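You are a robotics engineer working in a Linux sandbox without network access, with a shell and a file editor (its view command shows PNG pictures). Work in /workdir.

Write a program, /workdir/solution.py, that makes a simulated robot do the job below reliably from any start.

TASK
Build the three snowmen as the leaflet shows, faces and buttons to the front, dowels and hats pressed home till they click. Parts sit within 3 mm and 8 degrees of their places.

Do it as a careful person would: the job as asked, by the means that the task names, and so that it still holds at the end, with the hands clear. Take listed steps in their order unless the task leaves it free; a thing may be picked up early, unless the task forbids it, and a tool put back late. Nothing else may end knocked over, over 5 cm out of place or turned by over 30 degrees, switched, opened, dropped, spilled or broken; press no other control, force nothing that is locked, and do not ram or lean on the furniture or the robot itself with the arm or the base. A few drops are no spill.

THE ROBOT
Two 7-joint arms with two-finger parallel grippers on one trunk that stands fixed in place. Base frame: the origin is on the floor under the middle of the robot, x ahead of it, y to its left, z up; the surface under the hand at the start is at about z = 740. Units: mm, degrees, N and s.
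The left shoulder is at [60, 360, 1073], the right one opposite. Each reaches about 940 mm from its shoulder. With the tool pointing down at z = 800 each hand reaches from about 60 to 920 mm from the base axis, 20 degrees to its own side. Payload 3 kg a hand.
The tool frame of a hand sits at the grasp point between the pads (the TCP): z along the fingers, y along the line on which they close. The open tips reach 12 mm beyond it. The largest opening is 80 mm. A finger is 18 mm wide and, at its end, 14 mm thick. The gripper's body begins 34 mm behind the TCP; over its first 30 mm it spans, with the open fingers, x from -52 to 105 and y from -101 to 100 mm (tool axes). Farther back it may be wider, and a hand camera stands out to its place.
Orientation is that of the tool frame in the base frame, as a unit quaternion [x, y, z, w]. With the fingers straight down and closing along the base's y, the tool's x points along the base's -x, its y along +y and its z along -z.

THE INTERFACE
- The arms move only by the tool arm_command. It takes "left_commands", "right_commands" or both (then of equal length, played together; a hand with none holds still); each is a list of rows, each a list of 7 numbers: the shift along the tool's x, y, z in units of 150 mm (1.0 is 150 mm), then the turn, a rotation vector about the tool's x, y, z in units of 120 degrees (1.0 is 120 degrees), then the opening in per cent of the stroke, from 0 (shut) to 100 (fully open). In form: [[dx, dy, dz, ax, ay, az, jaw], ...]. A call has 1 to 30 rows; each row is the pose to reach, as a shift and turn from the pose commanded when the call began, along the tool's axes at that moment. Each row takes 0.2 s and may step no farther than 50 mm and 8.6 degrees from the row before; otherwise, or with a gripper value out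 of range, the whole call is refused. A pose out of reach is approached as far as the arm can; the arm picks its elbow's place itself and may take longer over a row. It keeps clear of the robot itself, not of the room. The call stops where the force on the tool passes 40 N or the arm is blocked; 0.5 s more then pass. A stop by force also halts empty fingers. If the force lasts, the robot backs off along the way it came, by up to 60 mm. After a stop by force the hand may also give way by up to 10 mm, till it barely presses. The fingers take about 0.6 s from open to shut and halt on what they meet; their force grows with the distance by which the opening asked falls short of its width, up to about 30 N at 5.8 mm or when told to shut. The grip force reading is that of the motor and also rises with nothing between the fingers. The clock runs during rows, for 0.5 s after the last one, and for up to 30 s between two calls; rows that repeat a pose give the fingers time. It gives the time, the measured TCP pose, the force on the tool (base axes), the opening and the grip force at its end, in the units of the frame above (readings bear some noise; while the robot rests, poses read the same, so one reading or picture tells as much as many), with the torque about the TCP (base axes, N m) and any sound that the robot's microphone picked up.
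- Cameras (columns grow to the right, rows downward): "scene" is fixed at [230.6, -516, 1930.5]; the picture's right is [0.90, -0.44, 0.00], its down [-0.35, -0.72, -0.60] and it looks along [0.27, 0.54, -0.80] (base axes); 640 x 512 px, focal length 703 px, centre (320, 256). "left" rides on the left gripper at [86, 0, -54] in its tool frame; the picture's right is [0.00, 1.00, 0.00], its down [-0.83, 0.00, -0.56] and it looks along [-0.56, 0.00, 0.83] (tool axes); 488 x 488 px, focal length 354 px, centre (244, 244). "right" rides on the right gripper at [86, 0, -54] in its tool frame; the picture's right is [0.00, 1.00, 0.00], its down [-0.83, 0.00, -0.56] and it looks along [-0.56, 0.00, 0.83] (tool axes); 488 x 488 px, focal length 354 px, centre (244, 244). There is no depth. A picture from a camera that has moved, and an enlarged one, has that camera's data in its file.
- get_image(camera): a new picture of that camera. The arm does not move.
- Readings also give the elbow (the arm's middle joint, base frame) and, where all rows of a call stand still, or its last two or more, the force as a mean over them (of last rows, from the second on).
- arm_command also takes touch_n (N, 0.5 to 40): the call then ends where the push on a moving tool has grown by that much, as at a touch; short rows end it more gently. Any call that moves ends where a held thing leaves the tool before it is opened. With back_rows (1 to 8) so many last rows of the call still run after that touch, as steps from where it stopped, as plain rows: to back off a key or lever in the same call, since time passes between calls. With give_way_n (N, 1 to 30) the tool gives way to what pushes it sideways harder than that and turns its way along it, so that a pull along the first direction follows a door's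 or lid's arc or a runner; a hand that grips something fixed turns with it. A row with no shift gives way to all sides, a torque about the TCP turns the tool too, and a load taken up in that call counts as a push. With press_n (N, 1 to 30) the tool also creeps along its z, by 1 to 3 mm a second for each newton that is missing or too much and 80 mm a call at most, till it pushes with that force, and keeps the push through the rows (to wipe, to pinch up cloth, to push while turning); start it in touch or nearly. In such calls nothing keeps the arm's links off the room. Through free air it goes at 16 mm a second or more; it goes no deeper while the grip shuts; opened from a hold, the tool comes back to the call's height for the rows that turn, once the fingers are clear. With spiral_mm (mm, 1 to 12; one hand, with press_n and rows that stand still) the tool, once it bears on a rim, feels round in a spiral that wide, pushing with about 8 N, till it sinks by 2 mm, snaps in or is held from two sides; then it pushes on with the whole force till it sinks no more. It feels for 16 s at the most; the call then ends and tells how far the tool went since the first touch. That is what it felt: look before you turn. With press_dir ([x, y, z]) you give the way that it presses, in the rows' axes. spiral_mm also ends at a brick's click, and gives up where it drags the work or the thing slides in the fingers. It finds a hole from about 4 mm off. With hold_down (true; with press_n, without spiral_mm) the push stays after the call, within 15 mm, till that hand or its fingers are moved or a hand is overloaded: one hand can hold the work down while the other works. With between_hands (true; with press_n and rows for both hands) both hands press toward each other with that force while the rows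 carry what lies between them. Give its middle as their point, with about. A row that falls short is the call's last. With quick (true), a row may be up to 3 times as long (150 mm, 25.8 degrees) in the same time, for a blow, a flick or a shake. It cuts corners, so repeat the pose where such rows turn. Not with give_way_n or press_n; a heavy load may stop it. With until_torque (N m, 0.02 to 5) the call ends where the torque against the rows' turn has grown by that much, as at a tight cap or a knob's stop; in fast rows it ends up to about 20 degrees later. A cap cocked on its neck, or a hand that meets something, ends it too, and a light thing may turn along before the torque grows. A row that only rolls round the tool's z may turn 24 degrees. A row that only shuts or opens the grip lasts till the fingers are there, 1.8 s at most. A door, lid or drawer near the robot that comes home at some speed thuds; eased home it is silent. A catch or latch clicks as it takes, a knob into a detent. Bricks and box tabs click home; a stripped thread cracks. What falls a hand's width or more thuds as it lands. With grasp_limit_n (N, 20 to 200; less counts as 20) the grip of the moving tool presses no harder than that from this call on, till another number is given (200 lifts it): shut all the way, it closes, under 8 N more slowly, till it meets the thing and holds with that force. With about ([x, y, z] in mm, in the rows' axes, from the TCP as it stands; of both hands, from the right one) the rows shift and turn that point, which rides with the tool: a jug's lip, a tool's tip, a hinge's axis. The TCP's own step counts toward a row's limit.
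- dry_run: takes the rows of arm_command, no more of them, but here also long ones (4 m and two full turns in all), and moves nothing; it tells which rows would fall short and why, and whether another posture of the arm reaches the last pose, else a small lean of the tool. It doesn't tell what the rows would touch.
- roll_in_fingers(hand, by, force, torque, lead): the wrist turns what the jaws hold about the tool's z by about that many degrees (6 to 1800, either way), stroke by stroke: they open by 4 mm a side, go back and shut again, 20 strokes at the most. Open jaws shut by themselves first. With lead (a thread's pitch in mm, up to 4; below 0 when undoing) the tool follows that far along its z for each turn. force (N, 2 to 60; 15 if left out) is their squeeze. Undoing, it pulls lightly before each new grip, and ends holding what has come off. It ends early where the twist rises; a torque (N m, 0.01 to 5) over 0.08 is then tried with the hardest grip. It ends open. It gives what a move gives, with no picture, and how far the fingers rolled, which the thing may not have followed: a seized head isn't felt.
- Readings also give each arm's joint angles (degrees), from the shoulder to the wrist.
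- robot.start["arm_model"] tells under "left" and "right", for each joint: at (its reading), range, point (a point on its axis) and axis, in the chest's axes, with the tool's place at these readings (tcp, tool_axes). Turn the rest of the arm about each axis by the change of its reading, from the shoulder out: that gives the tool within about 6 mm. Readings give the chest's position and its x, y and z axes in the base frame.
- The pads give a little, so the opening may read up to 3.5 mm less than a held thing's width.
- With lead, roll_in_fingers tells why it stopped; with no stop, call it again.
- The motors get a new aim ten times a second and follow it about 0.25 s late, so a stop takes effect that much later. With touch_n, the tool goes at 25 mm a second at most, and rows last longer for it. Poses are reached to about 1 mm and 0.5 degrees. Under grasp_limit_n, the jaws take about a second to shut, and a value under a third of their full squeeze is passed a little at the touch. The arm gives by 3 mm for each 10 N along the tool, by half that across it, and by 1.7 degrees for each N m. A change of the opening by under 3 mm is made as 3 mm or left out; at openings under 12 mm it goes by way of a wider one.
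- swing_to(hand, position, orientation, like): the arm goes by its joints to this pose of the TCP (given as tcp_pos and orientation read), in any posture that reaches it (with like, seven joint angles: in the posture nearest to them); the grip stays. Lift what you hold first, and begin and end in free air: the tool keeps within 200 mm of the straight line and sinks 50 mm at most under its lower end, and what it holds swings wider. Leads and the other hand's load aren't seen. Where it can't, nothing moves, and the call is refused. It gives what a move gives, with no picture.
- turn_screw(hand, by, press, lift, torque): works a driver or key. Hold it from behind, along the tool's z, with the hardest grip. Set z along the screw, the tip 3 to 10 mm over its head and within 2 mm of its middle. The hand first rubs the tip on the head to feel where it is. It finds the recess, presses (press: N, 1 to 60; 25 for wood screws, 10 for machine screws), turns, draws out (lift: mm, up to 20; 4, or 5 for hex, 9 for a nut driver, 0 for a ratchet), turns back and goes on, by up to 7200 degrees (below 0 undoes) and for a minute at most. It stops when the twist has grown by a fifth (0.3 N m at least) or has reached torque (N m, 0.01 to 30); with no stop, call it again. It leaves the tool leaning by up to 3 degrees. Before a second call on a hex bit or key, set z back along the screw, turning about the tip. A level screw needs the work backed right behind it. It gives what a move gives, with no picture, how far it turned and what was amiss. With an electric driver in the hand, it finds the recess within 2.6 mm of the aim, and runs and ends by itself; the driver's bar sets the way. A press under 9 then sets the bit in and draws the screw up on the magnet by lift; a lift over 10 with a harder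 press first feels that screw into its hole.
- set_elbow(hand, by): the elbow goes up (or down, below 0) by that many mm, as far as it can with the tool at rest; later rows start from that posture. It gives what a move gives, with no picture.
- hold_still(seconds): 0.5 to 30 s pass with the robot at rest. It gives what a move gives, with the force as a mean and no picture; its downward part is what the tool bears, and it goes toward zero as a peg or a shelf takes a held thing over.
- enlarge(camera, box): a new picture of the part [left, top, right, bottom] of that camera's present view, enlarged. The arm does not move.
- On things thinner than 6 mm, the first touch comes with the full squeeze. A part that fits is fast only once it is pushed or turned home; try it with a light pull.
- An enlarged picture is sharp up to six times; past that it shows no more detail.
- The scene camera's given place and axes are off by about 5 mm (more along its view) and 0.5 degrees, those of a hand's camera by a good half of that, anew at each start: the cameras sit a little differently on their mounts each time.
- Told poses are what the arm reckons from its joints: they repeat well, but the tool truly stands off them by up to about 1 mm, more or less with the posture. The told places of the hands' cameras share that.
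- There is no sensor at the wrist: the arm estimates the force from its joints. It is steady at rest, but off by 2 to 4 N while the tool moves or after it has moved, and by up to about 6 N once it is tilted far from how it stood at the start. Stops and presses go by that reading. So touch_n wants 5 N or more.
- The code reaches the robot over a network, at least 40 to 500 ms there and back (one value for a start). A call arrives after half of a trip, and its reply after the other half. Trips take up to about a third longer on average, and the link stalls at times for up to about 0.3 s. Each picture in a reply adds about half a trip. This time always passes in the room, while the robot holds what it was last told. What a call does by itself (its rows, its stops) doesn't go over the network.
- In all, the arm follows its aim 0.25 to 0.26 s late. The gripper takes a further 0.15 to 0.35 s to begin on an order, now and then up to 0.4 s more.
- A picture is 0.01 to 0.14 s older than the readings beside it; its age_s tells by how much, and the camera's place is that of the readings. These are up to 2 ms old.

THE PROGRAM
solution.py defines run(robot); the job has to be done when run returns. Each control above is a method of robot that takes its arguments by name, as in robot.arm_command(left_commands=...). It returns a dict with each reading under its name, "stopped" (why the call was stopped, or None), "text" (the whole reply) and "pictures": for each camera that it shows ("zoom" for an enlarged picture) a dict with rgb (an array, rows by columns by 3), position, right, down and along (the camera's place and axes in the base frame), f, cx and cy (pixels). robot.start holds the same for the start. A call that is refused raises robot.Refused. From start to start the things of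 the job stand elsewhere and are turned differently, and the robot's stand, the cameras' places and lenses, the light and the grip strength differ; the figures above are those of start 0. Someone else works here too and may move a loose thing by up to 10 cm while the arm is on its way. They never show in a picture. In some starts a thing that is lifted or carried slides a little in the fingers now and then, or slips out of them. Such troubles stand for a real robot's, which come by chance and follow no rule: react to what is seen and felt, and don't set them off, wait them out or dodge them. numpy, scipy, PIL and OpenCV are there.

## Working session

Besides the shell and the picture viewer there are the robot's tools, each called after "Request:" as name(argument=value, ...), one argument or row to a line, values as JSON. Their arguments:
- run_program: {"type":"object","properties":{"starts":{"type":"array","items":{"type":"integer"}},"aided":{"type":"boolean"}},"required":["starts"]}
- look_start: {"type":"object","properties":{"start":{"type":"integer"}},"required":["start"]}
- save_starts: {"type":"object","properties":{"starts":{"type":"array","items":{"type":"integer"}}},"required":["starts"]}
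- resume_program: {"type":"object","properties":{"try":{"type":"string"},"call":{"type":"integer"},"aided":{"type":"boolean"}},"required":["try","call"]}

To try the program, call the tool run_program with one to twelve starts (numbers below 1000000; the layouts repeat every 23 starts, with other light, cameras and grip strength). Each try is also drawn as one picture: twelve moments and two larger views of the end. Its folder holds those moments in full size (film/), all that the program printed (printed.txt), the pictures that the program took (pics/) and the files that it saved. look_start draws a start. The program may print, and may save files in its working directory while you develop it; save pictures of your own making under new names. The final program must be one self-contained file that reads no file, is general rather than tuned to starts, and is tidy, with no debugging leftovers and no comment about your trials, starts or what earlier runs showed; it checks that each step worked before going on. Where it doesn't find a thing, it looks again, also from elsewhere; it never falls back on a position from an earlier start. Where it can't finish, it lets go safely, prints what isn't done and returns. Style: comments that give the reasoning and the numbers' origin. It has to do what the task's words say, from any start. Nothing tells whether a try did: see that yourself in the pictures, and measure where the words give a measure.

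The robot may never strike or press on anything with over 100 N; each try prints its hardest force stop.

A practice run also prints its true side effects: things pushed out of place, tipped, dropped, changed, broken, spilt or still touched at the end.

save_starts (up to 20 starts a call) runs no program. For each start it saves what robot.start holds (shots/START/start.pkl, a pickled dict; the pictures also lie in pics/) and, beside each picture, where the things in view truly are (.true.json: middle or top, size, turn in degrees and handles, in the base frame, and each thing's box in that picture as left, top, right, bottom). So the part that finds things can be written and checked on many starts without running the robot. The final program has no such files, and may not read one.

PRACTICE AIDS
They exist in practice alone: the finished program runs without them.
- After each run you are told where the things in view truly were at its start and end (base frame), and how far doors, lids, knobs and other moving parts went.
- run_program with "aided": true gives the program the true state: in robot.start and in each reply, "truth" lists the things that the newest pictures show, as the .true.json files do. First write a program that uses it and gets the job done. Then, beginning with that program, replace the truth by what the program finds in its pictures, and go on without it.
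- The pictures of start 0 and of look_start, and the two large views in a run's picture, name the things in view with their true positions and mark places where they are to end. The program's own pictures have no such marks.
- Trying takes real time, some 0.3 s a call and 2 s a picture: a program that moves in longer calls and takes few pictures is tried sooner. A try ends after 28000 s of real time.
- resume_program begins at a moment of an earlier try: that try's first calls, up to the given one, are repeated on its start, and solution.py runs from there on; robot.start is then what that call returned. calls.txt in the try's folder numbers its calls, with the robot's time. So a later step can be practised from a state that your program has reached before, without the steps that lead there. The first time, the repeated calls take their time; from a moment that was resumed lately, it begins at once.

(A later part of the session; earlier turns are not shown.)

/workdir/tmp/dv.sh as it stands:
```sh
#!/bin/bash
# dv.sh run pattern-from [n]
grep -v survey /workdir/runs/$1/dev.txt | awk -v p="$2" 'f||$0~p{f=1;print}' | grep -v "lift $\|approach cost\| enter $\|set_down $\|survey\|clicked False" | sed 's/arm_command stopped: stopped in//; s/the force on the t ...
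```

Request:
run_program(
  starts=[24,29,30,31,34,35,36,37,38,39,40,44],
  aided=true,
)

```text
start 24: the program ran to its end; ended at 1357 s after 843 calls; force stops 0; side effects: none; picture: runs/015_start24/film.png
truly, at the start (base frame, mm): red buttoned ball middle [687.0, 602.0, 774.0], turned -178.0 degrees; red buttoned belly middle [562.0, 341.0, 769.0], turned -139.0 degrees; red scarf ring middle [795.0, 176.0, 760.0], turned -90.0 degrees; red cheeked head middle [706.0, 404.0, 765.0], turned 87.0 degrees; green buttoned ball middle [462.0, 476.0, 761.0], turned 109.0 degrees; green buttoned belly middle [775.0, 560.0, 766.0], turned -59.0 degrees; green scarf ring middle [795.0, 106.0, 760.0], turned -90.0 degrees; green cheeked head middle [881.0, 394.0, 753.0], turned 95.0 degrees; blue buttoned ball middle [756.0, 324.0, 767.0], turned 3.0 degrees; blue buttoned belly middle [818.0, 452.0, 764.0], turned 109.0 degrees; blue scarf ring middle [795.0, 246.0, 760.0], turned -90.0 degrees; blue cheeked head middle [539.0, 562.0, 761.0], turned -99.0 degrees; red tipped dowel middle [795.0, -144.0, 830.0], turned -90.0 degrees; red banded hat middle [665.0, -184.0, 762.0], turned -90.0 degrees; green tipped dowel middle [795.0, -204.0, 822.0], turned -90.0 degrees; green banded hat middle [645.0, -34.0, 761.0], turned -90.0 degrees
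truly, at the end (base frame, mm): red buttoned ball middle [650.0, 261.0, 794.0], turned -91.0 degrees; red buttoned belly middle [651.0, 261.0, 839.0], turned -90.0 degrees; red scarf ring middle [651.0, 261.0, 863.0], turned -124.0 degrees; red cheeked head middle [645.0, 261.0, 883.0], turned -90.0 degrees; green buttoned ball middle [650.0, 170.0, 790.0], turned -91.0 degrees; green buttoned belly middle [650.0, 170.0, 828.0], turned -91.0 degrees; green scarf ring middle [650.0, 170.0, 850.0], turned -114.0 degrees; green cheeked head middle [646.0, 171.0, 868.0], turned -90.0 degrees; blue buttoned ball middle [650.0, 88.0, 787.0], turned -91.0 degrees; blue buttoned belly middle [650.0, 87.0, 819.0], turned -91.0 degrees; blue scarf ring middle [649.0, 87.0, 837.0], turned -120.0 degrees; blue cheeked head middle [644.0, 88.0, 854.0], turned -90.0 degrees; red banded hat middle [651.0, 261.0, 913.0], turned 169.0 degrees; green tipped dowel middle [651.0, 171.0, 823.0], turned -69.0 degrees; green banded hat middle [651.0, 170.0, 894.0], turned 11.0 degrees; blue tipped dowel middle [649.0, 88.0, 815.0], turned -63.0 degrees
The blue belly: stopped (left hand): the held thing left the tool; the commanded pose is now the measured one
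The green head: stopped (left hand): the held thing left the tool; the commanded pose is now the measured one
The green head: it did not come up with the hand
All three snowmen are built.

start 29: the program ran to its end; ended at 1385 s after 719 calls; force stops 0; side effects: none; picture: runs/015_start29/film.png
truly, at the start (base frame, mm): red buttoned ball middle [715.0, 568.0, 774.0], turned 139.0 degrees; red buttoned belly middle [537.0, 463.0, 769.0], turned 114.0 degrees; red scarf ring middle [795.0, 226.0, 760.0], turned -90.0 degrees; red cheeked head middle [825.0, 511.0, 765.0], turned 29.0 degrees; green buttoned ball middle [537.0, 301.0, 770.0], turned 138.0 degrees; green buttoned belly middle [668.0, 687.0, 757.0], turned 102.0 degrees; green scarf ring middle [795.0, 156.0, 760.0], turned -90.0 degrees; green cheeked head middle [888.0, 410.0, 754.0], turned 148.0 degrees; blue buttoned ball middle [806.0, 693.0, 758.0], turned 67.0 degrees; blue buttoned belly middle [797.0, 433.0, 764.0], turned 128.0 degrees; blue scarf ring middle [795.0, 296.0, 760.0], turned -90.0 degrees; blue cheeked head middle [638.0, 524.0, 761.0], turned -129.0 degrees; red tipped dowel middle [795.0, -94.0, 830.0], turned -90.0 degrees; red banded hat middle [665.0, -134.0, 762.0], turned -90.0 degrees; green tipped dowel middle [795.0, -154.0, 822.0], turned -90.0 degrees; green banded hat middle [645.0, 16.0, 761.0], turned -90.0 degrees
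truly, at the end (base frame, mm): red buttoned ball middle [650.0, 311.0, 794.0], turned -91.0 degrees; red buttoned belly middle [649.0, 311.0, 839.0], turned -90.0 degrees; red scarf ring middle [649.0, 311.0, 863.0], turned -117.0 degrees; red cheeked head middle [644.0, 311.0, 883.0], turned -89.0 degrees; green buttoned ball middle [649.0, 221.0, 790.0], turned -90.0 degrees; green buttoned belly middle [649.0, 221.0, 828.0], turned -90.0 degrees; green scarf ring middle [649.0, 221.0, 850.0], turned -109.0 degrees; green cheeked head middle [644.0, 221.0, 868.0], turned -90.0 degrees; blue buttoned ball middle [649.0, 138.0, 787.0], turned -90.0 degrees; blue buttoned belly middle [650.0, 137.0, 819.0], turned -93.0 degrees; blue scarf ring middle [650.0, 138.0, 837.0], turned -108.0 degrees; blue cheeked head middle [644.0, 138.0, 854.0], turned -90.0 degrees; red banded hat middle [649.0, 311.0, 913.0], turned -177.0 degrees; green banded hat middle [649.0, 221.0, 894.0], turned 108.0 degrees; blue banded hat middle [651.0, 138.0, 877.0], turned -146.0 degrees; stock room door middle [685.0, -568.0, 999.0], turned to 92.0 degrees (shut 0.0, open 100.0)
truly, parts that move: stock room door turns from 0 (shut) to 100 (open) degrees: 92 at the start, 92 to 92 on the way, 92 at the end
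The blue scarf: the fingers did not close on it
The green head: something is in the way of the fingers
The blue hat: the snowman leans
All three snowmen are built.

start 30: the program ran to its end; ended at 1292 s after 784 calls; force stops 0; side effects: none; picture: runs/015_start30/film.png
truly, at the start (base frame, mm): red buttoned ball middle [663.0, 616.0, 774.0], turned -153.0 degrees; red buttoned belly middle [568.0, 279.0, 769.0], turned 115.0 degrees; red scarf ring middle [795.0, 226.0, 760.0], turned -90.0 degrees; red cheeked head middle [679.0, 420.0, 765.0], turned -72.0 degrees; green buttoned ball middle [568.0, 493.0, 770.0], turned 28.0 degrees; green buttoned belly middle [724.0, 515.0, 766.0], turned 160.0 degrees; green scarf ring middle [795.0, 156.0, 760.0], turned -90.0 degrees; green cheeked head middle [750.0, 701.0, 754.0], turned -41.0 degrees; blue buttoned ball middle [850.0, 434.0, 767.0], turned 93.0 degrees; blue buttoned belly middle [836.0, 694.0, 755.0], turned -150.0 degrees; blue scarf ring middle [795.0, 296.0, 760.0], turned -90.0 degrees; blue cheeked head middle [540.0, 565.0, 761.0], turned 6.0 degrees; red tipped dowel middle [795.0, -94.0, 830.0], turned -90.0 degrees; red banded hat middle [665.0, -134.0, 762.0], turned -90.0 degrees; green tipped dowel middle [795.0, -154.0, 822.0], turned -90.0 degrees; green banded hat middle [649.0, 3.0, 761.0], turned -54.0 degrees
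truly, at the end (base frame, mm): red buttoned ball middle [649.0, 311.0, 794.0], turned -94.0 degrees; red buttoned belly middle [649.0, 311.0, 839.0], turned -90.0 degrees; red scarf ring middle [649.0, 311.0, 863.0], turned -115.0 degrees; red cheeked head middle [644.0, 311.0, 883.0], turned -91.0 degrees; green buttoned ball middle [650.0, 221.0, 790.0], turned -90.0 degrees; green buttoned belly middle [650.0, 221.0, 828.0], turned -90.0 degrees; green scarf ring middle [649.0, 220.0, 850.0], turned -119.0 degrees; green cheeked head middle [644.0, 221.0, 868.0], turned -90.0 degrees; blue buttoned ball middle [650.0, 138.0, 787.0], turned -90.0 degrees; blue buttoned belly middle [650.0, 138.0, 819.0], turned -89.0 degrees; blue scarf ring middle [650.0, 137.0, 837.0], turned -117.0 degrees; blue cheeked head middle [645.0, 137.0, 854.0], turned -89.0 degrees; red banded hat middle [649.0, 312.0, 913.0], turned 30.0 degrees; green tipped dowel middle [649.0, 221.0, 823.0], turned -8.0 degrees; green banded hat middle [649.0, 220.0, 894.0], turned 176.0 degrees; blue banded hat middle [650.0, 137.0, 877.0], turned -137.0 degrees
truly, parts that move: stock room door turns from 0 (shut) to 100 (open) degrees: 92 at the start, 92 to 92 on the way, 92 at the end
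The red dowel: its socket is not to be seen
While setting down the red dowel: it cannot be put there as it is held
The red dowel: its socket is not to be seen
While setting down the red dowel: it cannot be put there as it is held
The red dowel: its socket is not to be seen
While setting down the red dowel: it cannot be put there as it is held
The green scarf: it did not come up with the hand
The red hat: the snowman leans
All three snowmen are built.

start 31: the program ran to its end; ended at 1175 s after 741 calls; force stops 0; side effects: none; picture: runs/015_start31/film.png
truly, at the start (base frame, mm): red buttoned ball middle [660.0, 408.0, 774.0], turned 28.0 degrees; red buttoned belly middle [503.0, 300.0, 769.0], turned 75.0 degrees; red scarf ring middle [745.0, 126.0, 760.0], turned -90.0 degrees; red cheeked head middle [629.0, 588.0, 756.0], turned -59.0 degrees; green buttoned ball middle [520.0, 219.0, 770.0], turned -170.0 degrees; green buttoned belly middle [701.0, 598.0, 757.0], turned -111.0 degrees; green scarf ring middle [745.0, 56.0, 760.0], turned -90.0 degrees; green cheeked head middle [656.0, 332.0, 763.0], turned -45.0 degrees; blue buttoned ball middle [763.0, 444.0, 767.0], turned 90.0 degrees; blue buttoned belly middle [719.0, 269.0, 764.0], turned 141.0 degrees; blue scarf ring middle [745.0, 196.0, 760.0], turned -90.0 degrees; blue cheeked head middle [448.0, 418.0, 751.0], turned -138.0 degrees; red tipped dowel middle [745.0, -194.0, 830.0], turned -90.0 degrees; red banded hat middle [615.0, -234.0, 762.0], turned -90.0 degrees; green tipped dowel middle [745.0, -254.0, 822.0], turned -90.0 degrees; green banded hat middle [595.0, -84.0, 761.0], turned -90.0 degrees
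truly, at the end (base frame, mm): red buttoned ball middle [599.0, 212.0, 794.0], turned -89.0 degrees; red buttoned belly middle [599.0, 212.0, 839.0], turned -88.0 degrees; red scarf ring middle [599.0, 212.0, 863.0], turned -122.0 degrees; red cheeked head middle [593.0, 212.0, 883.0], turned -88.0 degrees; green buttoned ball middle [600.0, 121.0, 790.0], turned -89.0 degrees; green buttoned belly middle [600.0, 121.0, 828.0], turned -89.0 degrees; green scarf ring middle [600.0, 122.0, 850.0], turned -118.0 degrees; green cheeked head middle [595.0, 122.0, 868.0], turned -90.0 degrees; blue buttoned ball middle [601.0, 38.0, 787.0], turned -90.0 degrees; blue buttoned belly middle [600.0, 38.0, 819.0], turned -90.0 degrees; blue scarf ring middle [600.0, 38.0, 837.0], turned -124.0 degrees; blue cheeked head middle [595.0, 38.0, 854.0], turned -88.0 degrees; red banded hat middle [598.0, 213.0, 913.0], turned -170.0 degrees; green banded hat middle [599.0, 121.0, 894.0], turned -173.0 degrees; blue banded hat middle [600.0, 38.0, 877.0], turned -77.0 degrees; stock room door middle [635.0, -668.0, 999.0], turned to 92.0 degrees (shut 0.0, open 100.0)
truly, parts that move: stock room door turns from 0 (shut) to 100 (open) degrees: 92 at the start, 92 to 92 on the way, 92 at the end
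The red scarf: it did not come up with the hand
The red hat: the snowman leans
The blue hat: the snowman leans
The green hat: the snowman leans
All three snowmen are built.

start 34: the program ran to its end; ended at 1661 s after 1033 calls; force stops 0; side effects: none; picture: runs/015_start34/film.png
truly, at the start (base frame, mm): red buttoned ball middle [610.0, 592.0, 765.0], turned 171.0 degrees; red buttoned belly middle [587.0, 398.0, 769.0], turned 98.0 degrees; red scarf ring middle [745.0, 126.0, 760.0], turned -90.0 degrees; red cheeked head middle [746.0, 417.0, 765.0], turned -50.0 degrees; green buttoned ball middle [499.0, 318.0, 770.0], turned 86.0 degrees; green buttoned belly middle [678.0, 319.0, 766.0], turned -40.0 degrees; green scarf ring middle [745.0, 56.0, 760.0], turned -90.0 degrees; green cheeked head middle [661.0, 418.0, 763.0], turned 9.0 degrees; blue buttoned ball middle [797.0, 335.0, 767.0], turned 29.0 degrees; blue buttoned belly middle [709.0, 627.0, 756.0], turned 53.0 degrees; blue scarf ring middle [745.0, 196.0, 760.0], turned -90.0 degrees; blue cheeked head middle [541.0, 508.0, 761.0], turned 5.0 degrees; red tipped dowel middle [745.0, -194.0, 830.0], turned -90.0 degrees; red banded hat middle [615.0, -234.0, 762.0], turned -90.0 degrees; green tipped dowel middle [745.0, -254.0, 822.0], turned -90.0 degrees; green banded hat middle [581.0, -90.0, 761.0], turned 115.0 degrees
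truly, at the end (base frame, mm): red buttoned ball middle [600.0, 211.0, 794.0], turned -92.0 degrees; red buttoned belly middle [600.0, 212.0, 839.0], turned -90.0 degrees; red scarf ring middle [600.0, 212.0, 863.0], turned -125.0 degrees; red cheeked head middle [595.0, 212.0, 883.0], turned -89.0 degrees; green buttoned ball middle [600.0, 121.0, 790.0], turned -90.0 degrees; green buttoned belly middle [601.0, 121.0, 828.0], turned -91.0 degrees; green scarf ring middle [600.0, 121.0, 850.0], turned -120.0 degrees; green cheeked head middle [595.0, 121.0, 868.0], turned -90.0 degrees; blue buttoned ball middle [601.0, 38.0, 787.0], turned -90.0 degrees; blue buttoned belly middle [601.0, 39.0, 819.0], turned -89.0 degrees; blue scarf ring middle [601.0, 38.0, 837.0], turned -114.0 degrees; blue cheeked head middle [596.0, 38.0, 854.0], turned -89.0 degrees; red banded hat middle [599.0, 212.0, 913.0], turned -174.0 degrees; green banded hat middle [600.0, 121.0, 894.0], turned 76.0 degrees; blue banded hat middle [601.0, 39.0, 877.0], turned -29.0 degrees; stock room door middle [635.0, -668.0, 999.0], turned to 92.0 degrees (shut 0.0, open 100.0)
truly, parts that move: stock room door turns from 0 (shut) to 100 (open) degrees: 92 at the start, 92 to 92 on the way, 92 at the end
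The red ball: it has slipped out
The green belly: it did not come up with the hand
The blue belly: it sits 0.0 mm high and 180 degrees turned
The red scarf: it has slipped out
The red scarf: it did not come up with the hand
The blue head: stopped (left hand): the held thing left the tool; the commanded pose is now the measured one
The red hat: the snowman leans
The blue hat: the snowman leans
All three snowmen are built.

start 35: the program ran to its end; ended at 1216 s after 681 calls; force stops 0; side effects: none; picture: runs/015_start35/film.png
truly, at the start (base frame, mm): red buttoned ball middle [699.0, 557.0, 774.0], turned 63.0 degrees; red buttoned belly middle [551.0, 261.0, 769.0], turned -95.0 degrees; red scarf ring middle [795.0, 126.0, 760.0], turned -90.0 degrees; red cheeked head middle [803.0, 630.0, 755.0], turned 71.0 degrees; green buttoned ball middle [613.0, 466.0, 770.0], turned -50.0 degrees; green buttoned belly middle [799.0, 486.0, 766.0], turned -98.0 degrees; green scarf ring middle [795.0, 56.0, 760.0], turned -90.0 degrees; green cheeked head middle [846.0, 299.0, 763.0], turned 127.0 degrees; blue buttoned ball middle [783.0, 275.0, 767.0], turned 7.0 degrees; blue buttoned belly middle [686.0, 435.0, 764.0], turned -5.0 degrees; blue scarf ring middle [795.0, 196.0, 760.0], turned -90.0 degrees; blue cheeked head middle [573.0, 328.0, 761.0], turned -52.0 degrees; red tipped dowel middle [795.0, -194.0, 830.0], turned -90.0 degrees; red banded hat middle [665.0, -234.0, 762.0], turned -90.0 degrees; green tipped dowel middle [795.0, -254.0, 822.0], turned -90.0 degrees; green banded hat middle [645.0, -84.0, 761.0], turned -90.0 degrees
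truly, at the end (base frame, mm): red buttoned ball middle [650.0, 210.0, 794.0], turned -90.0 degrees; red buttoned belly middle [650.0, 210.0, 839.0], turned -91.0 degrees; red scarf ring middle [650.0, 210.0, 863.0], turned -121.0 degrees; red cheeked head middle [644.0, 210.0, 883.0], turned -90.0 degrees; green buttoned ball middle [651.0, 120.0, 790.0], turned -90.0 degrees; green buttoned belly middle [650.0, 120.0, 828.0], turned -91.0 degrees; green scarf ring middle [650.0, 120.0, 850.0], turned -115.0 degrees; green cheeked head middle [644.0, 120.0, 868.0], turned -91.0 degrees; blue buttoned ball middle [650.0, 37.0, 787.0], turned -89.0 degrees; blue buttoned belly middle [650.0, 37.0, 819.0], turned -90.0 degrees; blue scarf ring middle [650.0, 38.0, 837.0], turned -128.0 degrees; blue cheeked head middle [643.0, 38.0, 854.0], turned -91.0 degrees; red banded hat middle [649.0, 210.0, 913.0], turned 70.0 degrees; green banded hat middle [650.0, 120.0, 894.0], turned -61.0 degrees; blue banded hat middle [649.0, 37.0, 877.0], turned -98.0 degrees; stock room door middle [685.0, -668.0, 999.0], turned to 92.0 degrees (shut 0.0, open 100.0)
truly, parts that move: stock room door turns from 0 (shut) to 100 (open) degrees: 92 at the start, 92 to 92 on the way, 92 at the end
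The green hat: the snowman leans
The blue hat: the snowman leans
All three snowmen are built.

start 36: the program ran to its end; ended at 1317 s after 788 calls; force stops 0; side effects: none; picture: runs/015_start36/film.png
truly, at the start (base frame, mm): red buttoned ball middle [710.0, 557.0, 774.0], turned -26.0 degrees; red buttoned belly middle [398.0, 323.0, 760.0], turned -125.0 degrees; red scarf ring middle [795.0, 126.0, 760.0], turned -90.0 degrees; red cheeked head middle [796.0, 417.0, 765.0], turned -50.0 degrees; green buttoned ball middle [559.0, 198.0, 770.0], turned -109.0 degrees; green buttoned belly middle [804.0, 544.0, 766.0], turned -82.0 degrees; green scarf ring middle [795.0, 56.0, 760.0], turned -90.0 degrees; green cheeked head middle [881.0, 334.0, 753.0], turned 81.0 degrees; blue buttoned ball middle [765.0, 332.0, 767.0], turned 33.0 degrees; blue buttoned belly middle [661.0, 417.0, 764.0], turned 153.0 degrees; blue scarf ring middle [795.0, 196.0, 760.0], turned -90.0 degrees; blue cheeked head middle [567.0, 494.0, 761.0], turned -25.0 degrees; red tipped dowel middle [795.0, -194.0, 830.0], turned -90.0 degrees; red banded hat middle [652.0, -232.0, 762.0], turned -36.0 degrees; green tipped dowel middle [795.0, -254.0, 822.0], turned -90.0 degrees; green banded hat middle [645.0, -84.0, 761.0], turned -90.0 degrees
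truly, at the end (base frame, mm): red buttoned ball middle [651.0, 212.0, 794.0], turned -90.0 degrees; red buttoned belly middle [651.0, 211.0, 839.0], turned -90.0 degrees; red cheeked head middle [646.0, 212.0, 883.0], turned -90.0 degrees; green buttoned ball middle [651.0, 121.0, 790.0], turned -90.0 degrees; green buttoned belly middle [651.0, 121.0, 828.0], turned -90.0 degrees; green scarf ring middle [650.0, 121.0, 850.0], turned -112.0 degrees; green cheeked head middle [645.0, 121.0, 868.0], turned -89.0 degrees; blue buttoned ball middle [651.0, 38.0, 787.0], turned -91.0 degrees; blue buttoned belly middle [651.0, 38.0, 819.0], turned -91.0 degrees; blue scarf ring middle [650.0, 38.0, 837.0], turned -123.0 degrees; blue cheeked head middle [645.0, 38.0, 854.0], turned -91.0 degrees; red banded hat middle [651.0, 212.0, 913.0], turned 154.0 degrees; green banded hat middle [651.0, 122.0, 894.0], turned -60.0 degrees; blue banded hat middle [649.0, 38.0, 877.0], turned 178.0 degrees; stock room door middle [685.0, -668.0, 999.0], turned to 92.0 degrees (shut 0.0, open 100.0)
truly, parts that move: stock room door turns from 0 (shut) to 100 (open) degrees: 92 at the start, 92 to 92 on the way, 92 at the end
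The green hat: the snowman leans
The blue hat: the snowman leans
All three snowmen are built.

start 37: the program ran to its end; ended at 1188 s after 698 calls; force stops 0; side effects: none; picture: runs/015_start37/film.png
truly, at the start (base frame, mm): red buttoned ball middle [703.0, 584.0, 774.0], turned 132.0 degrees; red buttoned belly middle [475.0, 183.0, 760.0], turned -111.0 degrees; red scarf ring middle [795.0, 176.0, 760.0], turned -90.0 degrees; red cheeked head middle [770.0, 446.0, 765.0], turned 18.0 degrees; green buttoned ball middle [536.0, 359.0, 770.0], turned -47.0 degrees; green buttoned belly middle [822.0, 575.0, 766.0], turned 50.0 degrees; green scarf ring middle [795.0, 106.0, 760.0], turned -90.0 degrees; green cheeked head middle [702.0, 364.0, 763.0], turned 139.0 degrees; blue buttoned ball middle [781.0, 340.0, 767.0], turned 150.0 degrees; blue buttoned belly middle [875.0, 391.0, 756.0], turned 145.0 degrees; blue scarf ring middle [795.0, 246.0, 760.0], turned -90.0 degrees; blue cheeked head middle [623.0, 388.0, 761.0], turned 60.0 degrees; red tipped dowel middle [795.0, -144.0, 830.0], turned -90.0 degrees; red banded hat middle [665.0, -184.0, 762.0], turned -90.0 degrees; green tipped dowel middle [795.0, -204.0, 822.0], turned -90.0 degrees; green banded hat middle [655.0, -40.0, 761.0], turned 101.0 degrees
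truly, at the end (base frame, mm): red buttoned ball middle [649.0, 260.0, 794.0], turned -90.0 degrees; red buttoned belly middle [649.0, 261.0, 839.0], turned -90.0 degrees; red scarf ring middle [649.0, 261.0, 863.0], turned -115.0 degrees; red cheeked head middle [643.0, 261.0, 883.0], turned -89.0 degrees; green buttoned ball middle [649.0, 171.0, 790.0], turned -90.0 degrees; green buttoned belly middle [650.0, 171.0, 828.0], turned -90.0 degrees; green scarf ring middle [649.0, 170.0, 850.0], turned -114.0 degrees; green cheeked head middle [644.0, 171.0, 868.0], turned -91.0 degrees; blue buttoned ball middle [650.0, 88.0, 787.0], turned -90.0 degrees; blue buttoned belly middle [649.0, 88.0, 819.0], turned -91.0 degrees; blue scarf ring middle [649.0, 87.0, 837.0], turned -113.0 degrees; blue cheeked head middle [644.0, 88.0, 854.0], turned -90.0 degrees; red banded hat middle [649.0, 261.0, 913.0], turned 15.0 degrees; green banded hat middle [649.0, 170.0, 894.0], turned 33.0 degrees; blue banded hat middle [650.0, 88.0, 877.0], turned -134.0 degrees; stock room door middle [685.0, -618.0, 999.0], turned to 92.0 degrees (shut 0.0, open 100.0)
truly, parts that move: stock room door turns from 0 (shut) to 100 (open) degrees: 92 at the start, 92 to 92 on the way, 92 at the end
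The red hat: the snowman leans
The blue hat: the snowman leans
All three snowmen are built.

start 38: the program ran to its end; ended at 1332 s after 679 calls; force stops 0; side effects: none; picture: runs/015_start38/film.png
truly, at the start (base frame, mm): red buttoned ball middle [660.0, 506.0, 774.0], turned -52.0 degrees; red buttoned belly middle [553.0, 418.0, 769.0], turned -21.0 degrees; red scarf ring middle [745.0, 126.0, 760.0], turned -90.0 degrees; red cheeked head middle [705.0, 591.0, 756.0], turned -23.0 degrees; green buttoned ball middle [405.0, 497.0, 761.0], turned 48.0 degrees; green buttoned belly middle [611.0, 602.0, 757.0], turned 116.0 degrees; green scarf ring middle [745.0, 56.0, 760.0], turned -90.0 degrees; green cheeked head middle [742.0, 494.0, 763.0], turned 39.0 degrees; blue buttoned ball middle [711.0, 412.0, 767.0], turned 60.0 degrees; blue buttoned belly middle [828.0, 290.0, 756.0], turned 156.0 degrees; blue scarf ring middle [745.0, 196.0, 760.0], turned -90.0 degrees; blue cheeked head middle [572.0, 526.0, 761.0], turned -117.0 degrees; red tipped dowel middle [745.0, -194.0, 830.0], turned -90.0 degrees; red banded hat middle [601.0, -241.0, 762.0], turned 22.0 degrees; green tipped dowel middle [745.0, -254.0, 822.0], turned -90.0 degrees; green banded hat middle [595.0, -84.0, 761.0], turned -90.0 degrees
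truly, at the end (base frame, mm): red buttoned ball middle [599.0, 211.0, 794.0], turned -90.0 degrees; red buttoned belly middle [599.0, 211.0, 839.0], turned -90.0 degrees; red scarf ring middle [599.0, 211.0, 863.0], turned -123.0 degrees; red cheeked head middle [594.0, 211.0, 883.0], turned -90.0 degrees; green buttoned ball middle [600.0, 121.0, 790.0], turned -92.0 degrees; green buttoned belly middle [600.0, 121.0, 828.0], turned -93.0 degrees; green scarf ring middle [600.0, 121.0, 850.0], turned -116.0 degrees; green cheeked head middle [595.0, 121.0, 868.0], turned -91.0 degrees; blue buttoned ball middle [599.0, 38.0, 787.0], turned -89.0 degrees; blue buttoned belly middle [599.0, 38.0, 819.0], turned -91.0 degrees; blue scarf ring middle [599.0, 37.0, 837.0], turned -114.0 degrees; blue cheeked head middle [593.0, 37.0, 854.0], turned -91.0 degrees; red banded hat middle [599.0, 211.0, 913.0], turned 8.0 degrees; green banded hat middle [600.0, 122.0, 894.0], turned -84.0 degrees; blue banded hat middle [598.0, 36.0, 877.0], turned 66.0 degrees; stock room door middle [635.0, -668.0, 999.0], turned to 92.0 degrees (shut 0.0, open 100.0)
truly, parts that move: stock room door turns from 0 (shut) to 100 (open) degrees: 92 at the start, 92 to 92 on the way, 92 at the end
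All three snowmen are built.

start 39: the program ran to its end; ended at 1232 s after 700 calls; force stops 0; side effects: none; picture: runs/015_start39/film.png
truly, at the start (base frame, mm): red buttoned ball middle [695.0, 561.0, 774.0], turned 125.0 degrees; red buttoned belly middle [458.0, 384.0, 760.0], turned 20.0 degrees; red scarf ring middle [795.0, 176.0, 760.0], turned -90.0 degrees; red cheeked head middle [802.0, 579.0, 765.0], turned 142.0 degrees; green buttoned ball middle [546.0, 491.0, 770.0], turned -11.0 degrees; green buttoned belly middle [810.0, 321.0, 766.0], turned 177.0 degrees; green scarf ring middle [795.0, 106.0, 760.0], turned -90.0 degrees; green cheeked head middle [758.0, 463.0, 763.0], turned 75.0 degrees; blue buttoned ball middle [768.0, 375.0, 767.0], turned 180.0 degrees; blue buttoned belly middle [683.0, 467.0, 764.0], turned -32.0 degrees; blue scarf ring middle [795.0, 246.0, 760.0], turned -90.0 degrees; blue cheeked head middle [575.0, 308.0, 761.0], turned 33.0 degrees; red tipped dowel middle [795.0, -144.0, 830.0], turned -90.0 degrees; red banded hat middle [665.0, -184.0, 762.0], turned -90.0 degrees; green tipped dowel middle [795.0, -204.0, 822.0], turned -90.0 degrees; green banded hat middle [645.0, -34.0, 761.0], turned -90.0 degrees
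truly, at the end (base frame, mm): red buttoned ball middle [650.0, 261.0, 794.0], turned -90.0 degrees; red buttoned belly middle [650.0, 260.0, 839.0], turned -91.0 degrees; red scarf ring middle [650.0, 261.0, 863.0], turned -122.0 degrees; red cheeked head middle [645.0, 261.0, 883.0], turned -90.0 degrees; green buttoned ball middle [650.0, 170.0, 790.0], turned -91.0 degrees; green buttoned belly middle [650.0, 170.0, 828.0], turned -90.0 degrees; green scarf ring middle [649.0, 170.0, 850.0], turned -122.0 degrees; green cheeked head middle [644.0, 170.0, 868.0], turned -90.0 degrees; blue buttoned ball middle [649.0, 88.0, 787.0], turned -91.0 degrees; blue buttoned belly middle [649.0, 88.0, 819.0], turned -89.0 degrees; blue scarf ring middle [650.0, 88.0, 837.0], turned -118.0 degrees; blue cheeked head middle [644.0, 88.0, 854.0], turned -91.0 degrees; red banded hat middle [650.0, 261.0, 913.0], turned 27.0 degrees; green banded hat middle [650.0, 169.0, 894.0], turned 168.0 degrees; blue tipped dowel middle [650.0, 88.0, 815.0], turned -45.0 degrees; blue banded hat middle [650.0, 88.0, 877.0], turned -26.0 degrees
The blue belly: it is no longer where it was
The green scarf: it did not come up with the hand
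The green hat: the snowman leans
All three snowmen are built.

start 40: the program ran to its end; ended at 992 s after 623 calls; force stops 0; side effects: none; picture: runs/015_start40/film.png
truly, at the start (base frame, mm): red buttoned ball middle [734.0, 612.0, 767.0], turned 3.0 degrees; red buttoned belly middle [619.0, 415.0, 769.0], turned 179.0 degrees; red scarf ring middle [795.0, 126.0, 760.0], turned -90.0 degrees; red cheeked head middle [789.0, 421.0, 765.0], turned 123.0 degrees; green buttoned ball middle [497.0, 235.0, 761.0], turned 56.0 degrees; green buttoned belly middle [836.0, 517.0, 766.0], turned -91.0 degrees; green scarf ring middle [795.0, 56.0, 760.0], turned -90.0 degrees; green cheeked head middle [698.0, 496.0, 763.0], turned 88.0 degrees; blue buttoned ball middle [781.0, 295.0, 767.0], turned 132.0 degrees; blue buttoned belly middle [672.0, 314.0, 764.0], turned 164.0 degrees; blue scarf ring middle [795.0, 196.0, 760.0], turned -90.0 degrees; blue cheeked head middle [593.0, 335.0, 761.0], turned 18.0 degrees; red tipped dowel middle [795.0, -194.0, 830.0], turned -90.0 degrees; red banded hat middle [665.0, -234.0, 762.0], turned -90.0 degrees; green tipped dowel middle [795.0, -254.0, 822.0], turned -90.0 degrees; green banded hat middle [645.0, -84.0, 761.0], turned -90.0 degrees
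truly, at the end (base frame, mm): red buttoned ball middle [651.0, 211.0, 794.0], turned -90.0 degrees; red buttoned belly middle [651.0, 211.0, 839.0], turned -90.0 degrees; red scarf ring middle [651.0, 211.0, 863.0], turned -120.0 degrees; red cheeked head middle [646.0, 212.0, 883.0], turned -91.0 degrees; green buttoned ball middle [650.0, 121.0, 790.0], turned -90.0 degrees; green buttoned belly middle [651.0, 121.0, 828.0], turned -90.0 degrees; green scarf ring middle [651.0, 121.0, 850.0], turned -108.0 degrees; green cheeked head middle [646.0, 121.0, 868.0], turned -91.0 degrees; blue buttoned ball middle [651.0, 38.0, 787.0], turned -90.0 degrees; blue buttoned belly middle [652.0, 39.0, 819.0], turned -90.0 degrees; blue scarf ring middle [652.0, 38.0, 837.0], turned -123.0 degrees; blue cheeked head middle [646.0, 38.0, 854.0], turned -89.0 degrees; red banded hat middle [650.0, 211.0, 913.0], turned 64.0 degrees; green tipped dowel middle [651.0, 121.0, 823.0], turned -68.0 degrees; green banded hat middle [651.0, 120.0, 894.0], turned -20.0 degrees; blue tipped dowel middle [651.0, 38.0, 815.0], turned -85.0 degrees
The green scarf: stopped (left hand): the held thing left the tool; the commanded pose is now the measured one
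While setting down the green scarf: it cannot be put there as it is held
All three snowmen are built.

start 44: the program ran to its end; ended at 1249 s after 730 calls; force stops 0; side effects: none; picture: runs/015_start44/film.png
truly, at the start (base frame, mm): red buttoned ball middle [634.0, 592.0, 765.0], turned -155.0 degrees; red buttoned belly middle [365.0, 166.0, 762.0], turned -100.0 degrees; red scarf ring middle [745.0, 126.0, 760.0], turned -90.0 degrees; red cheeked head middle [722.0, 415.0, 765.0], turned 37.0 degrees; green buttoned ball middle [491.0, 415.0, 770.0], turned 65.0 degrees; green buttoned belly middle [725.0, 623.0, 757.0], turned -18.0 degrees; green scarf ring middle [745.0, 56.0, 760.0], turned -90.0 degrees; green cheeked head middle [653.0, 461.0, 763.0], turned -80.0 degrees; blue buttoned ball middle [681.0, 320.0, 767.0], turned 151.0 degrees; blue buttoned belly middle [635.0, 398.0, 764.0], turned 99.0 degrees; blue scarf ring middle [745.0, 196.0, 760.0], turned -90.0 degrees; blue cheeked head middle [503.0, 516.0, 761.0], turned -90.0 degrees; red tipped dowel middle [745.0, -194.0, 830.0], turned -90.0 degrees; red banded hat middle [615.0, -234.0, 762.0], turned -90.0 degrees; green tipped dowel middle [745.0, -254.0, 822.0], turned -90.0 degrees; green banded hat middle [607.0, -103.0, 761.0], turned 21.0 degrees
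truly, at the end (base frame, mm): red buttoned ball middle [600.0, 211.0, 794.0], turned -92.0 degrees; red buttoned belly middle [600.0, 211.0, 839.0], turned -90.0 degrees; red scarf ring middle [600.0, 211.0, 863.0], turned -120.0 degrees; red cheeked head middle [595.0, 210.0, 883.0], turned -89.0 degrees; green buttoned ball middle [600.0, 121.0, 790.0], turned -90.0 degrees; green buttoned belly middle [600.0, 121.0, 828.0], turned -89.0 degrees; green scarf ring middle [600.0, 121.0, 850.0], turned -102.0 degrees; green cheeked head middle [594.0, 121.0, 868.0], turned -89.0 degrees; blue buttoned ball middle [600.0, 38.0, 787.0], turned -90.0 degrees; blue buttoned belly middle [600.0, 38.0, 819.0], turned -90.0 degrees; blue scarf ring middle [600.0, 38.0, 837.0], turned -109.0 degrees; blue cheeked head middle [594.0, 37.0, 854.0], turned -91.0 degrees; red banded hat middle [600.0, 210.0, 913.0], turned 29.0 degrees; green banded hat middle [599.0, 120.0, 894.0], turned 32.0 degrees; blue banded hat middle [600.0, 37.0, 877.0], turned 33.0 degrees; stock room door middle [635.0, -668.0, 999.0], turned to 92.0 degrees (shut 0.0, open 100.0)
truly, parts that move: stock room door turns from 0 (shut) to 100 (open) degrees: 92 at the start, 92 to 92 on the way, 92 at the end
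The red scarf: it has slipped out
While setting down the red scarf: it cannot be put there as it is held
The green scarf: it did not come up with the hand
The blue scarf: it did not come up with the hand
The green hat: the snowman leans
The blue hat: the snowman leans
All three snowmen are built.
```

```bash
cd /workdir; cp -r src src_015
tmp/dv.sh 015_start30 "examine red dowel" 36 | cut -c1-170; echo; for s in 31 39 44 40 34 29 30; do echo == $s; grep -E "scarf" runs/015_start$s/dev.txt | grep -v -E "survey" | head -0; awk '/examine red scarf/{f=1} /build blue scarf True/{f=0} f' runs/015_start$s/dev.txt | grep -E "TROUBLE|call|grasp" | sed 's/arm_command stopped: stopped in//' | cut -c1-140; done
```

```text
[43-43] t55 examine red dowel [795.5 -94. 892. ] tilt 0.4 yaw 90.0 | T [795.0, -94.0, 830.0] 0 -90.0
[43-49] t67 grasp red dowel right on_its_seat cost 7 [68, 48, 0] hold [-0.4 0. 2.9] w 7.4/8.0
[53-53] t71 gauge_hold hold [-0.3 -0.1 3.1] axis [0.744, 0.003, -0.668] w 7.1 tool [90, 48, 0]
[55-55] t73 gauge_hold hold [-0.4 -0.2 3.1] axis [0.743, 0.003, -0.669] w 7.1 tool [90, 48, 0]
[52-55] t73 sight_guide TROUBLE its socket is not to be seen
[50-55] t73 enter TROUBLE its socket is not to be seen
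[56-56] t75 approach TROUBLE it cannot be put there as it is held
[56-56] t75 set_down TROUBLE it cannot be put there as it is held
[60-62] t87 release red dowel [794.6 -94.7 891.6] tilt 0.2 yaw -22.8 | T [795.0, -93.0, 830.0] 1 -90.0
[62-64] t89 examine red dowel [794.6 -94.7 891.6] tilt 0.2 yaw -22.8 | T [795.0, -93.0, 830.0] 1 -90.0 removed
[64-70] t100 grasp red dowel right on_its_seat cost 7 [58, 47, 1] hold [0.1 0. 3.2] w 6.9/8.0
[74-74] t104 gauge_hold hold [ 0.4 -0.2 3.8] axis [0.742, 0.0, -0.67] w 6.9 tool [90, 48, 0]
[76-76] t106 gauge_hold hold [ 0.4 -0.2 3.8] axis [0.742, 0.004, -0.67] w 6.9 tool [90, 48, 0]
[73-76] t106 sight_guide TROUBLE its socket is not to be seen
[71-76] t106 enter TROUBLE its socket is not to be seen
[77-77] t108 approach TROUBLE it cannot be put there as it is held
[77-77] t108 set_down TROUBLE it cannot be put there as it is held
[81-83] t120 release red dowel [795.9 -91.3 892.1] tilt 1.1 yaw -32.9 | T [796.0, -91.0, 830.0] 3 -91.0
[83-86] t123 examine red dowel [795.9 -91.3 892.1] tilt 1.1 yaw -32.9 | T [796.0, -91.0, 830.0] 3 -91.0 removed
[86-92] t136 grasp red dowel right on_its_seat cost 7 [63, 46, 1] hold [0.1 0. 2.8] w 7.4/8.0
[96-96] t140 gauge_hold hold [ 0.3 -0.2 3.2] axis [0.747, 0.001, -0.665] w 7.4 tool [90, 48, 0]
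[98-98] t141 gauge_hold hold [ 0.2 -0.2 3.1] axis [0.749, 0.002, -0.662] w 7.4 tool [90, 48, 0]
[95-98] t141 sight_guide TROUBLE its socket is not to be seen
[93-98] t141 enter TROUBLE its socket is not to be seen
[99-99] t143 approach TROUBLE it cannot be put there as it is held
[99-99] t143 set_down TROUBLE it cannot be put there as it is held
[103-105] t156 release red dowel [796.5 -89.2 891.9] tilt 2.8 yaw -27.8 | T [797.0, -89.0, 830.0] 5 -91.0
[105-110] t161 examine red dowel [796.5 -89.2 891.9] tilt 2.8 yaw -27.8 | T [797.0, -89.0, 830.0] 5 -91.0 removed
[110-116] t172 grasp red dowel right on_its_seat cost 7 [89, 32, -1] hold [-0.1 0. 3.1] w 6.9/8.0
[127-127] t187 gauge_hold hold [-0.2 -0.2 3. ] axis [0.594, 0.012, -0.804] w 6.9 tool [15, 36, 0]
[129-129] t189 gauge_hold hold [-0.2 -0.3 3. ] axis [0.59, 0.012, -0.807] w 6.9 tool [15, 36, 1]
[126-129] t189 sight_guide [650. 310.9 770. ] [0.0, 0.0, 1.0]
 call 133 row 15 (right hand): ['heard: snap']
[134-136] t201 release red dowel [649.4 311.9 893.5] tilt 0.3 yaw -75.0 | T [650.0, 311.0, 832.0] 1 -165.0
[131-136] t201 settle 
[43-136] t201 build red dowel True

== 31
[373-382] t600 grasp red scarf left on_its_seat cost 14 [95, 36, 0] hold [-6.3  0.   9.6] w 33.4/36.0
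[382-383] t601 lift TROUBLE it did not come up with the hand
   call 404  row 1 (left hand): the held thing left the tool;  []
[397-405] t633 grasp red scarf left on_its_seat cost 12 [-97, 36, 0] hold [-5.7  0.   9.6] w 33.4/36.0
[420-429] t667 grasp green scarf left on_its_seat cost 10 [-93, 30, 0] hold [-4.7  0.   9.4] w 29.2/31.6
[444-453] t703 grasp blue scarf left on_its_seat cost 6 [-101, 12, 0] hold [-0.3  0.   8.5] w 25.9/28.0
== 39
[376-387] t668 grasp red scarf left on_its_seat cost 14 [-88, 36, 0] hold [-5.8  0.  10. ] w 33.4/36.0
   call 410  row 1 (left hand): the held thing left the tool;  []
[403-411] t710 grasp green scarf left on_its_seat cost 10 [-95, 30, 0] hold [-5.2  0.   9.2] w 29.2/31.6
[411-412] t711 lift TROUBLE it did not come up with the hand
[425-432] t744 grasp green scarf left on_its_seat cost 8 [-96, 30, 0] hold [-5.   0.   9.1] w 30.1/31.6
   call 455  row 1 (left hand): the held thing left the tool;  []
[447-456] t784 grasp blue scarf left on_its_seat cost 6 [-107, 12, 0] hold [-0.2  0.   9.3] w 26.0/28.0
== 44
[409-418] t706 grasp red scarf left on_its_seat cost 11 [-91, 42, 0] hold [-5.   0.   8.3] w 33.0/36.0
[419-421] t710 approach TROUBLE it has slipped out
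[419-421] t710 enter TROUBLE it has slipped out
[422-422] t712 approach TROUBLE it cannot be put there as it is held
[422-422] t712 set_down TROUBLE it cannot be put there as it is held
[432-450] t755 grasp red scarf left on_its_seat cost 11 [-87, 42, 0] hold [-4.9  0.   8.8] w 32.8/36.0
[466-477] t797 grasp green scarf left on_its_seat cost 10 [-89, 30, 0] hold [-5.2  0.   8.7] w 28.8/31.6
[477-478] t798 lift TROUBLE it did not come up with the hand
   call 499  row 1 (left hand): the held thing left the tool;  []
[492-500] t833 grasp green scarf left on_its_seat cost 8 [-104, 30, 0] hold [-5.8  0.   9.1] w 28.6/31.6
[515-523] t870 grasp blue scarf left on_its_seat cost 14 [-160, 0, 0] hold [ 5.8  0.  10.3] w 26.2/28.0
[523-524] t871 lift TROUBLE it did not come up with the hand
[536-543] t900 grasp blue scarf left on_its_seat cost 4 [-111, 12, 0] hold [-0.4  0.   8.6] w 25.6/28.0
== 40
[369-378] t601 grasp red scarf left on_its_seat cost 13 [-102, 36, 0] hold [-5.3  0.  10. ] w 33.2/36.0
   call 400  row 1 (left hand): the held thing left the tool;  []
[392-404] t640 grasp green scarf left on_its_seat cost 10 [-100, 30, 0] hold [-4.9  0.   8.8] w 28.9/31.6
   call 405  row 2 (left hand): the held thing left the tool;  []
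   call 406 swing_to stopped: stopped (left hand): the held thing left the tool; the comma []
[405-406] t643 approach TROUBLE stopped (left hand): the held thing left the tool; the commanded pose is now the measured one
[405-406] t643 enter TROUBLE stopped (left hand): the held thing left the tool; the commanded pose is now the measured one
[407-407] t645 approach TROUBLE it cannot be put there as it is held
[407-407] t645 set_down TROUBLE it cannot be put there as it is held
   call 410  row 2 (left hand): the force on the tool changed  []
   call 422  row 1 (left hand): the held thing left the tool;  []
   call 425  row 1 (left hand): the held thing left the tool;  []
   call 428  row 1 (left hand): the held thing left the tool;  []
[415-429] t676 grasp green scarf left on_its_seat cost 8 [-104, 30, 0] hold [-5.4  0.   8.6] w 28.7/31.6
   call 453  row 1 (left hand): the held thing left the tool;  []
[445-454] t712 grasp blue scarf left on_its_seat cost 6 [-102, 12, 0] hold [-0.1  0.   8.6] w 25.3/28.0
== 34
   call 628  row 1 (left hand): the held thing left the tool;  []
[619-629] t1005 grasp red scarf left on_its_seat cost 13 [-91, 42, 0] hold [-6.1  0.  10. ] w 34.0/36.0
   call 632 swing_to stopped:  ['heard: thud']
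[630-632] t1010 approach TROUBLE it has slipped out
[630-632] t1010 enter TROUBLE it has slipped out
[644-653] t1042 grasp red scarf left on_its_seat cost 36 [-168, 42, 0] hold [-6.1  0.  10.6] w 33.6/36.0
   call 654  row 2 (left hand): the held thing left the tool;  []
[653-654] t1044 lift TROUBLE it did not come up with the hand
   call 674  row 1 (left hand): the held thing left the tool;  []
[666-675] t1077 grasp red scarf left on_its_seat cost 34 [178, 36, 0] hold [-6.   0.  10.6] w 33.0/36.0
[691-703] t1116 grasp green scarf left on_its_seat cost 10 [-94, 30, 0] hold [-4.6  0.   9.3] w 28.8/31.6
   call 726  row 1 (left hand): the held thing left the tool;  []
[718-727] t1153 grasp blue scarf left on_its_seat cost 6 [-111, 12, 0] hold [0.1 0.  8.4] w 25.4/28.0
== 29
   call 386  row 1 (left hand): the held thing left the tool;  []
[378-387] t742 grasp red scarf left on_its_seat cost 13 [-97, 36, 0] hold [-5.9  0.  10. ] w 33.3/36.0
   call 412  row 1 (left hand): the held thing left the tool;  []
   call 414  row 1 (left hand): the held thing left the tool;  []
[403-415] t793 grasp green scarf left on_its_seat cost 10 [-102, 30, 0] hold [-5.2  0.   9.6] w 29.1/31.6
   call 438  row 1 (left hand): the held thing left the tool;  []
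[430-441] t840 grasp TROUBLE the fingers did not close on it
   call 449  row 1 (left hand): the held thing left the tool;  []
[443-450] t858 grasp blue scarf left on_its_seat cost 4 [-115, 12, 0] hold [0.1 0.  8.2] w 25.3/28.0
== 30
[524-533] t858 grasp red scarf left on_its_seat cost 12 [-95, 36, 0] hold [-6.4  0.   9.4] w 33.4/36.0
   call 557  row 1 (left hand): the held thing left the tool;  []
[549-558] t897 grasp green scarf left on_its_seat cost 10 [-100, 30, 0] hold [-5.3  0.   8.9] w 29.2/31.6
[558-559] t898 lift TROUBLE it did not come up with the hand
[572-579] t931 grasp green scarf left on_its_seat cost 8 [-94, 30, 0] hold [-4.4  0.   9.3] w 29.2/31.6
   call 602  row 1 (left hand): the held thing left the tool;  []
[594-603] t972 grasp blue scarf left on_its_seat cost 6 [-107, 12, 0] hold [-0.2  0.   8.2] w 25.3/28.0
```

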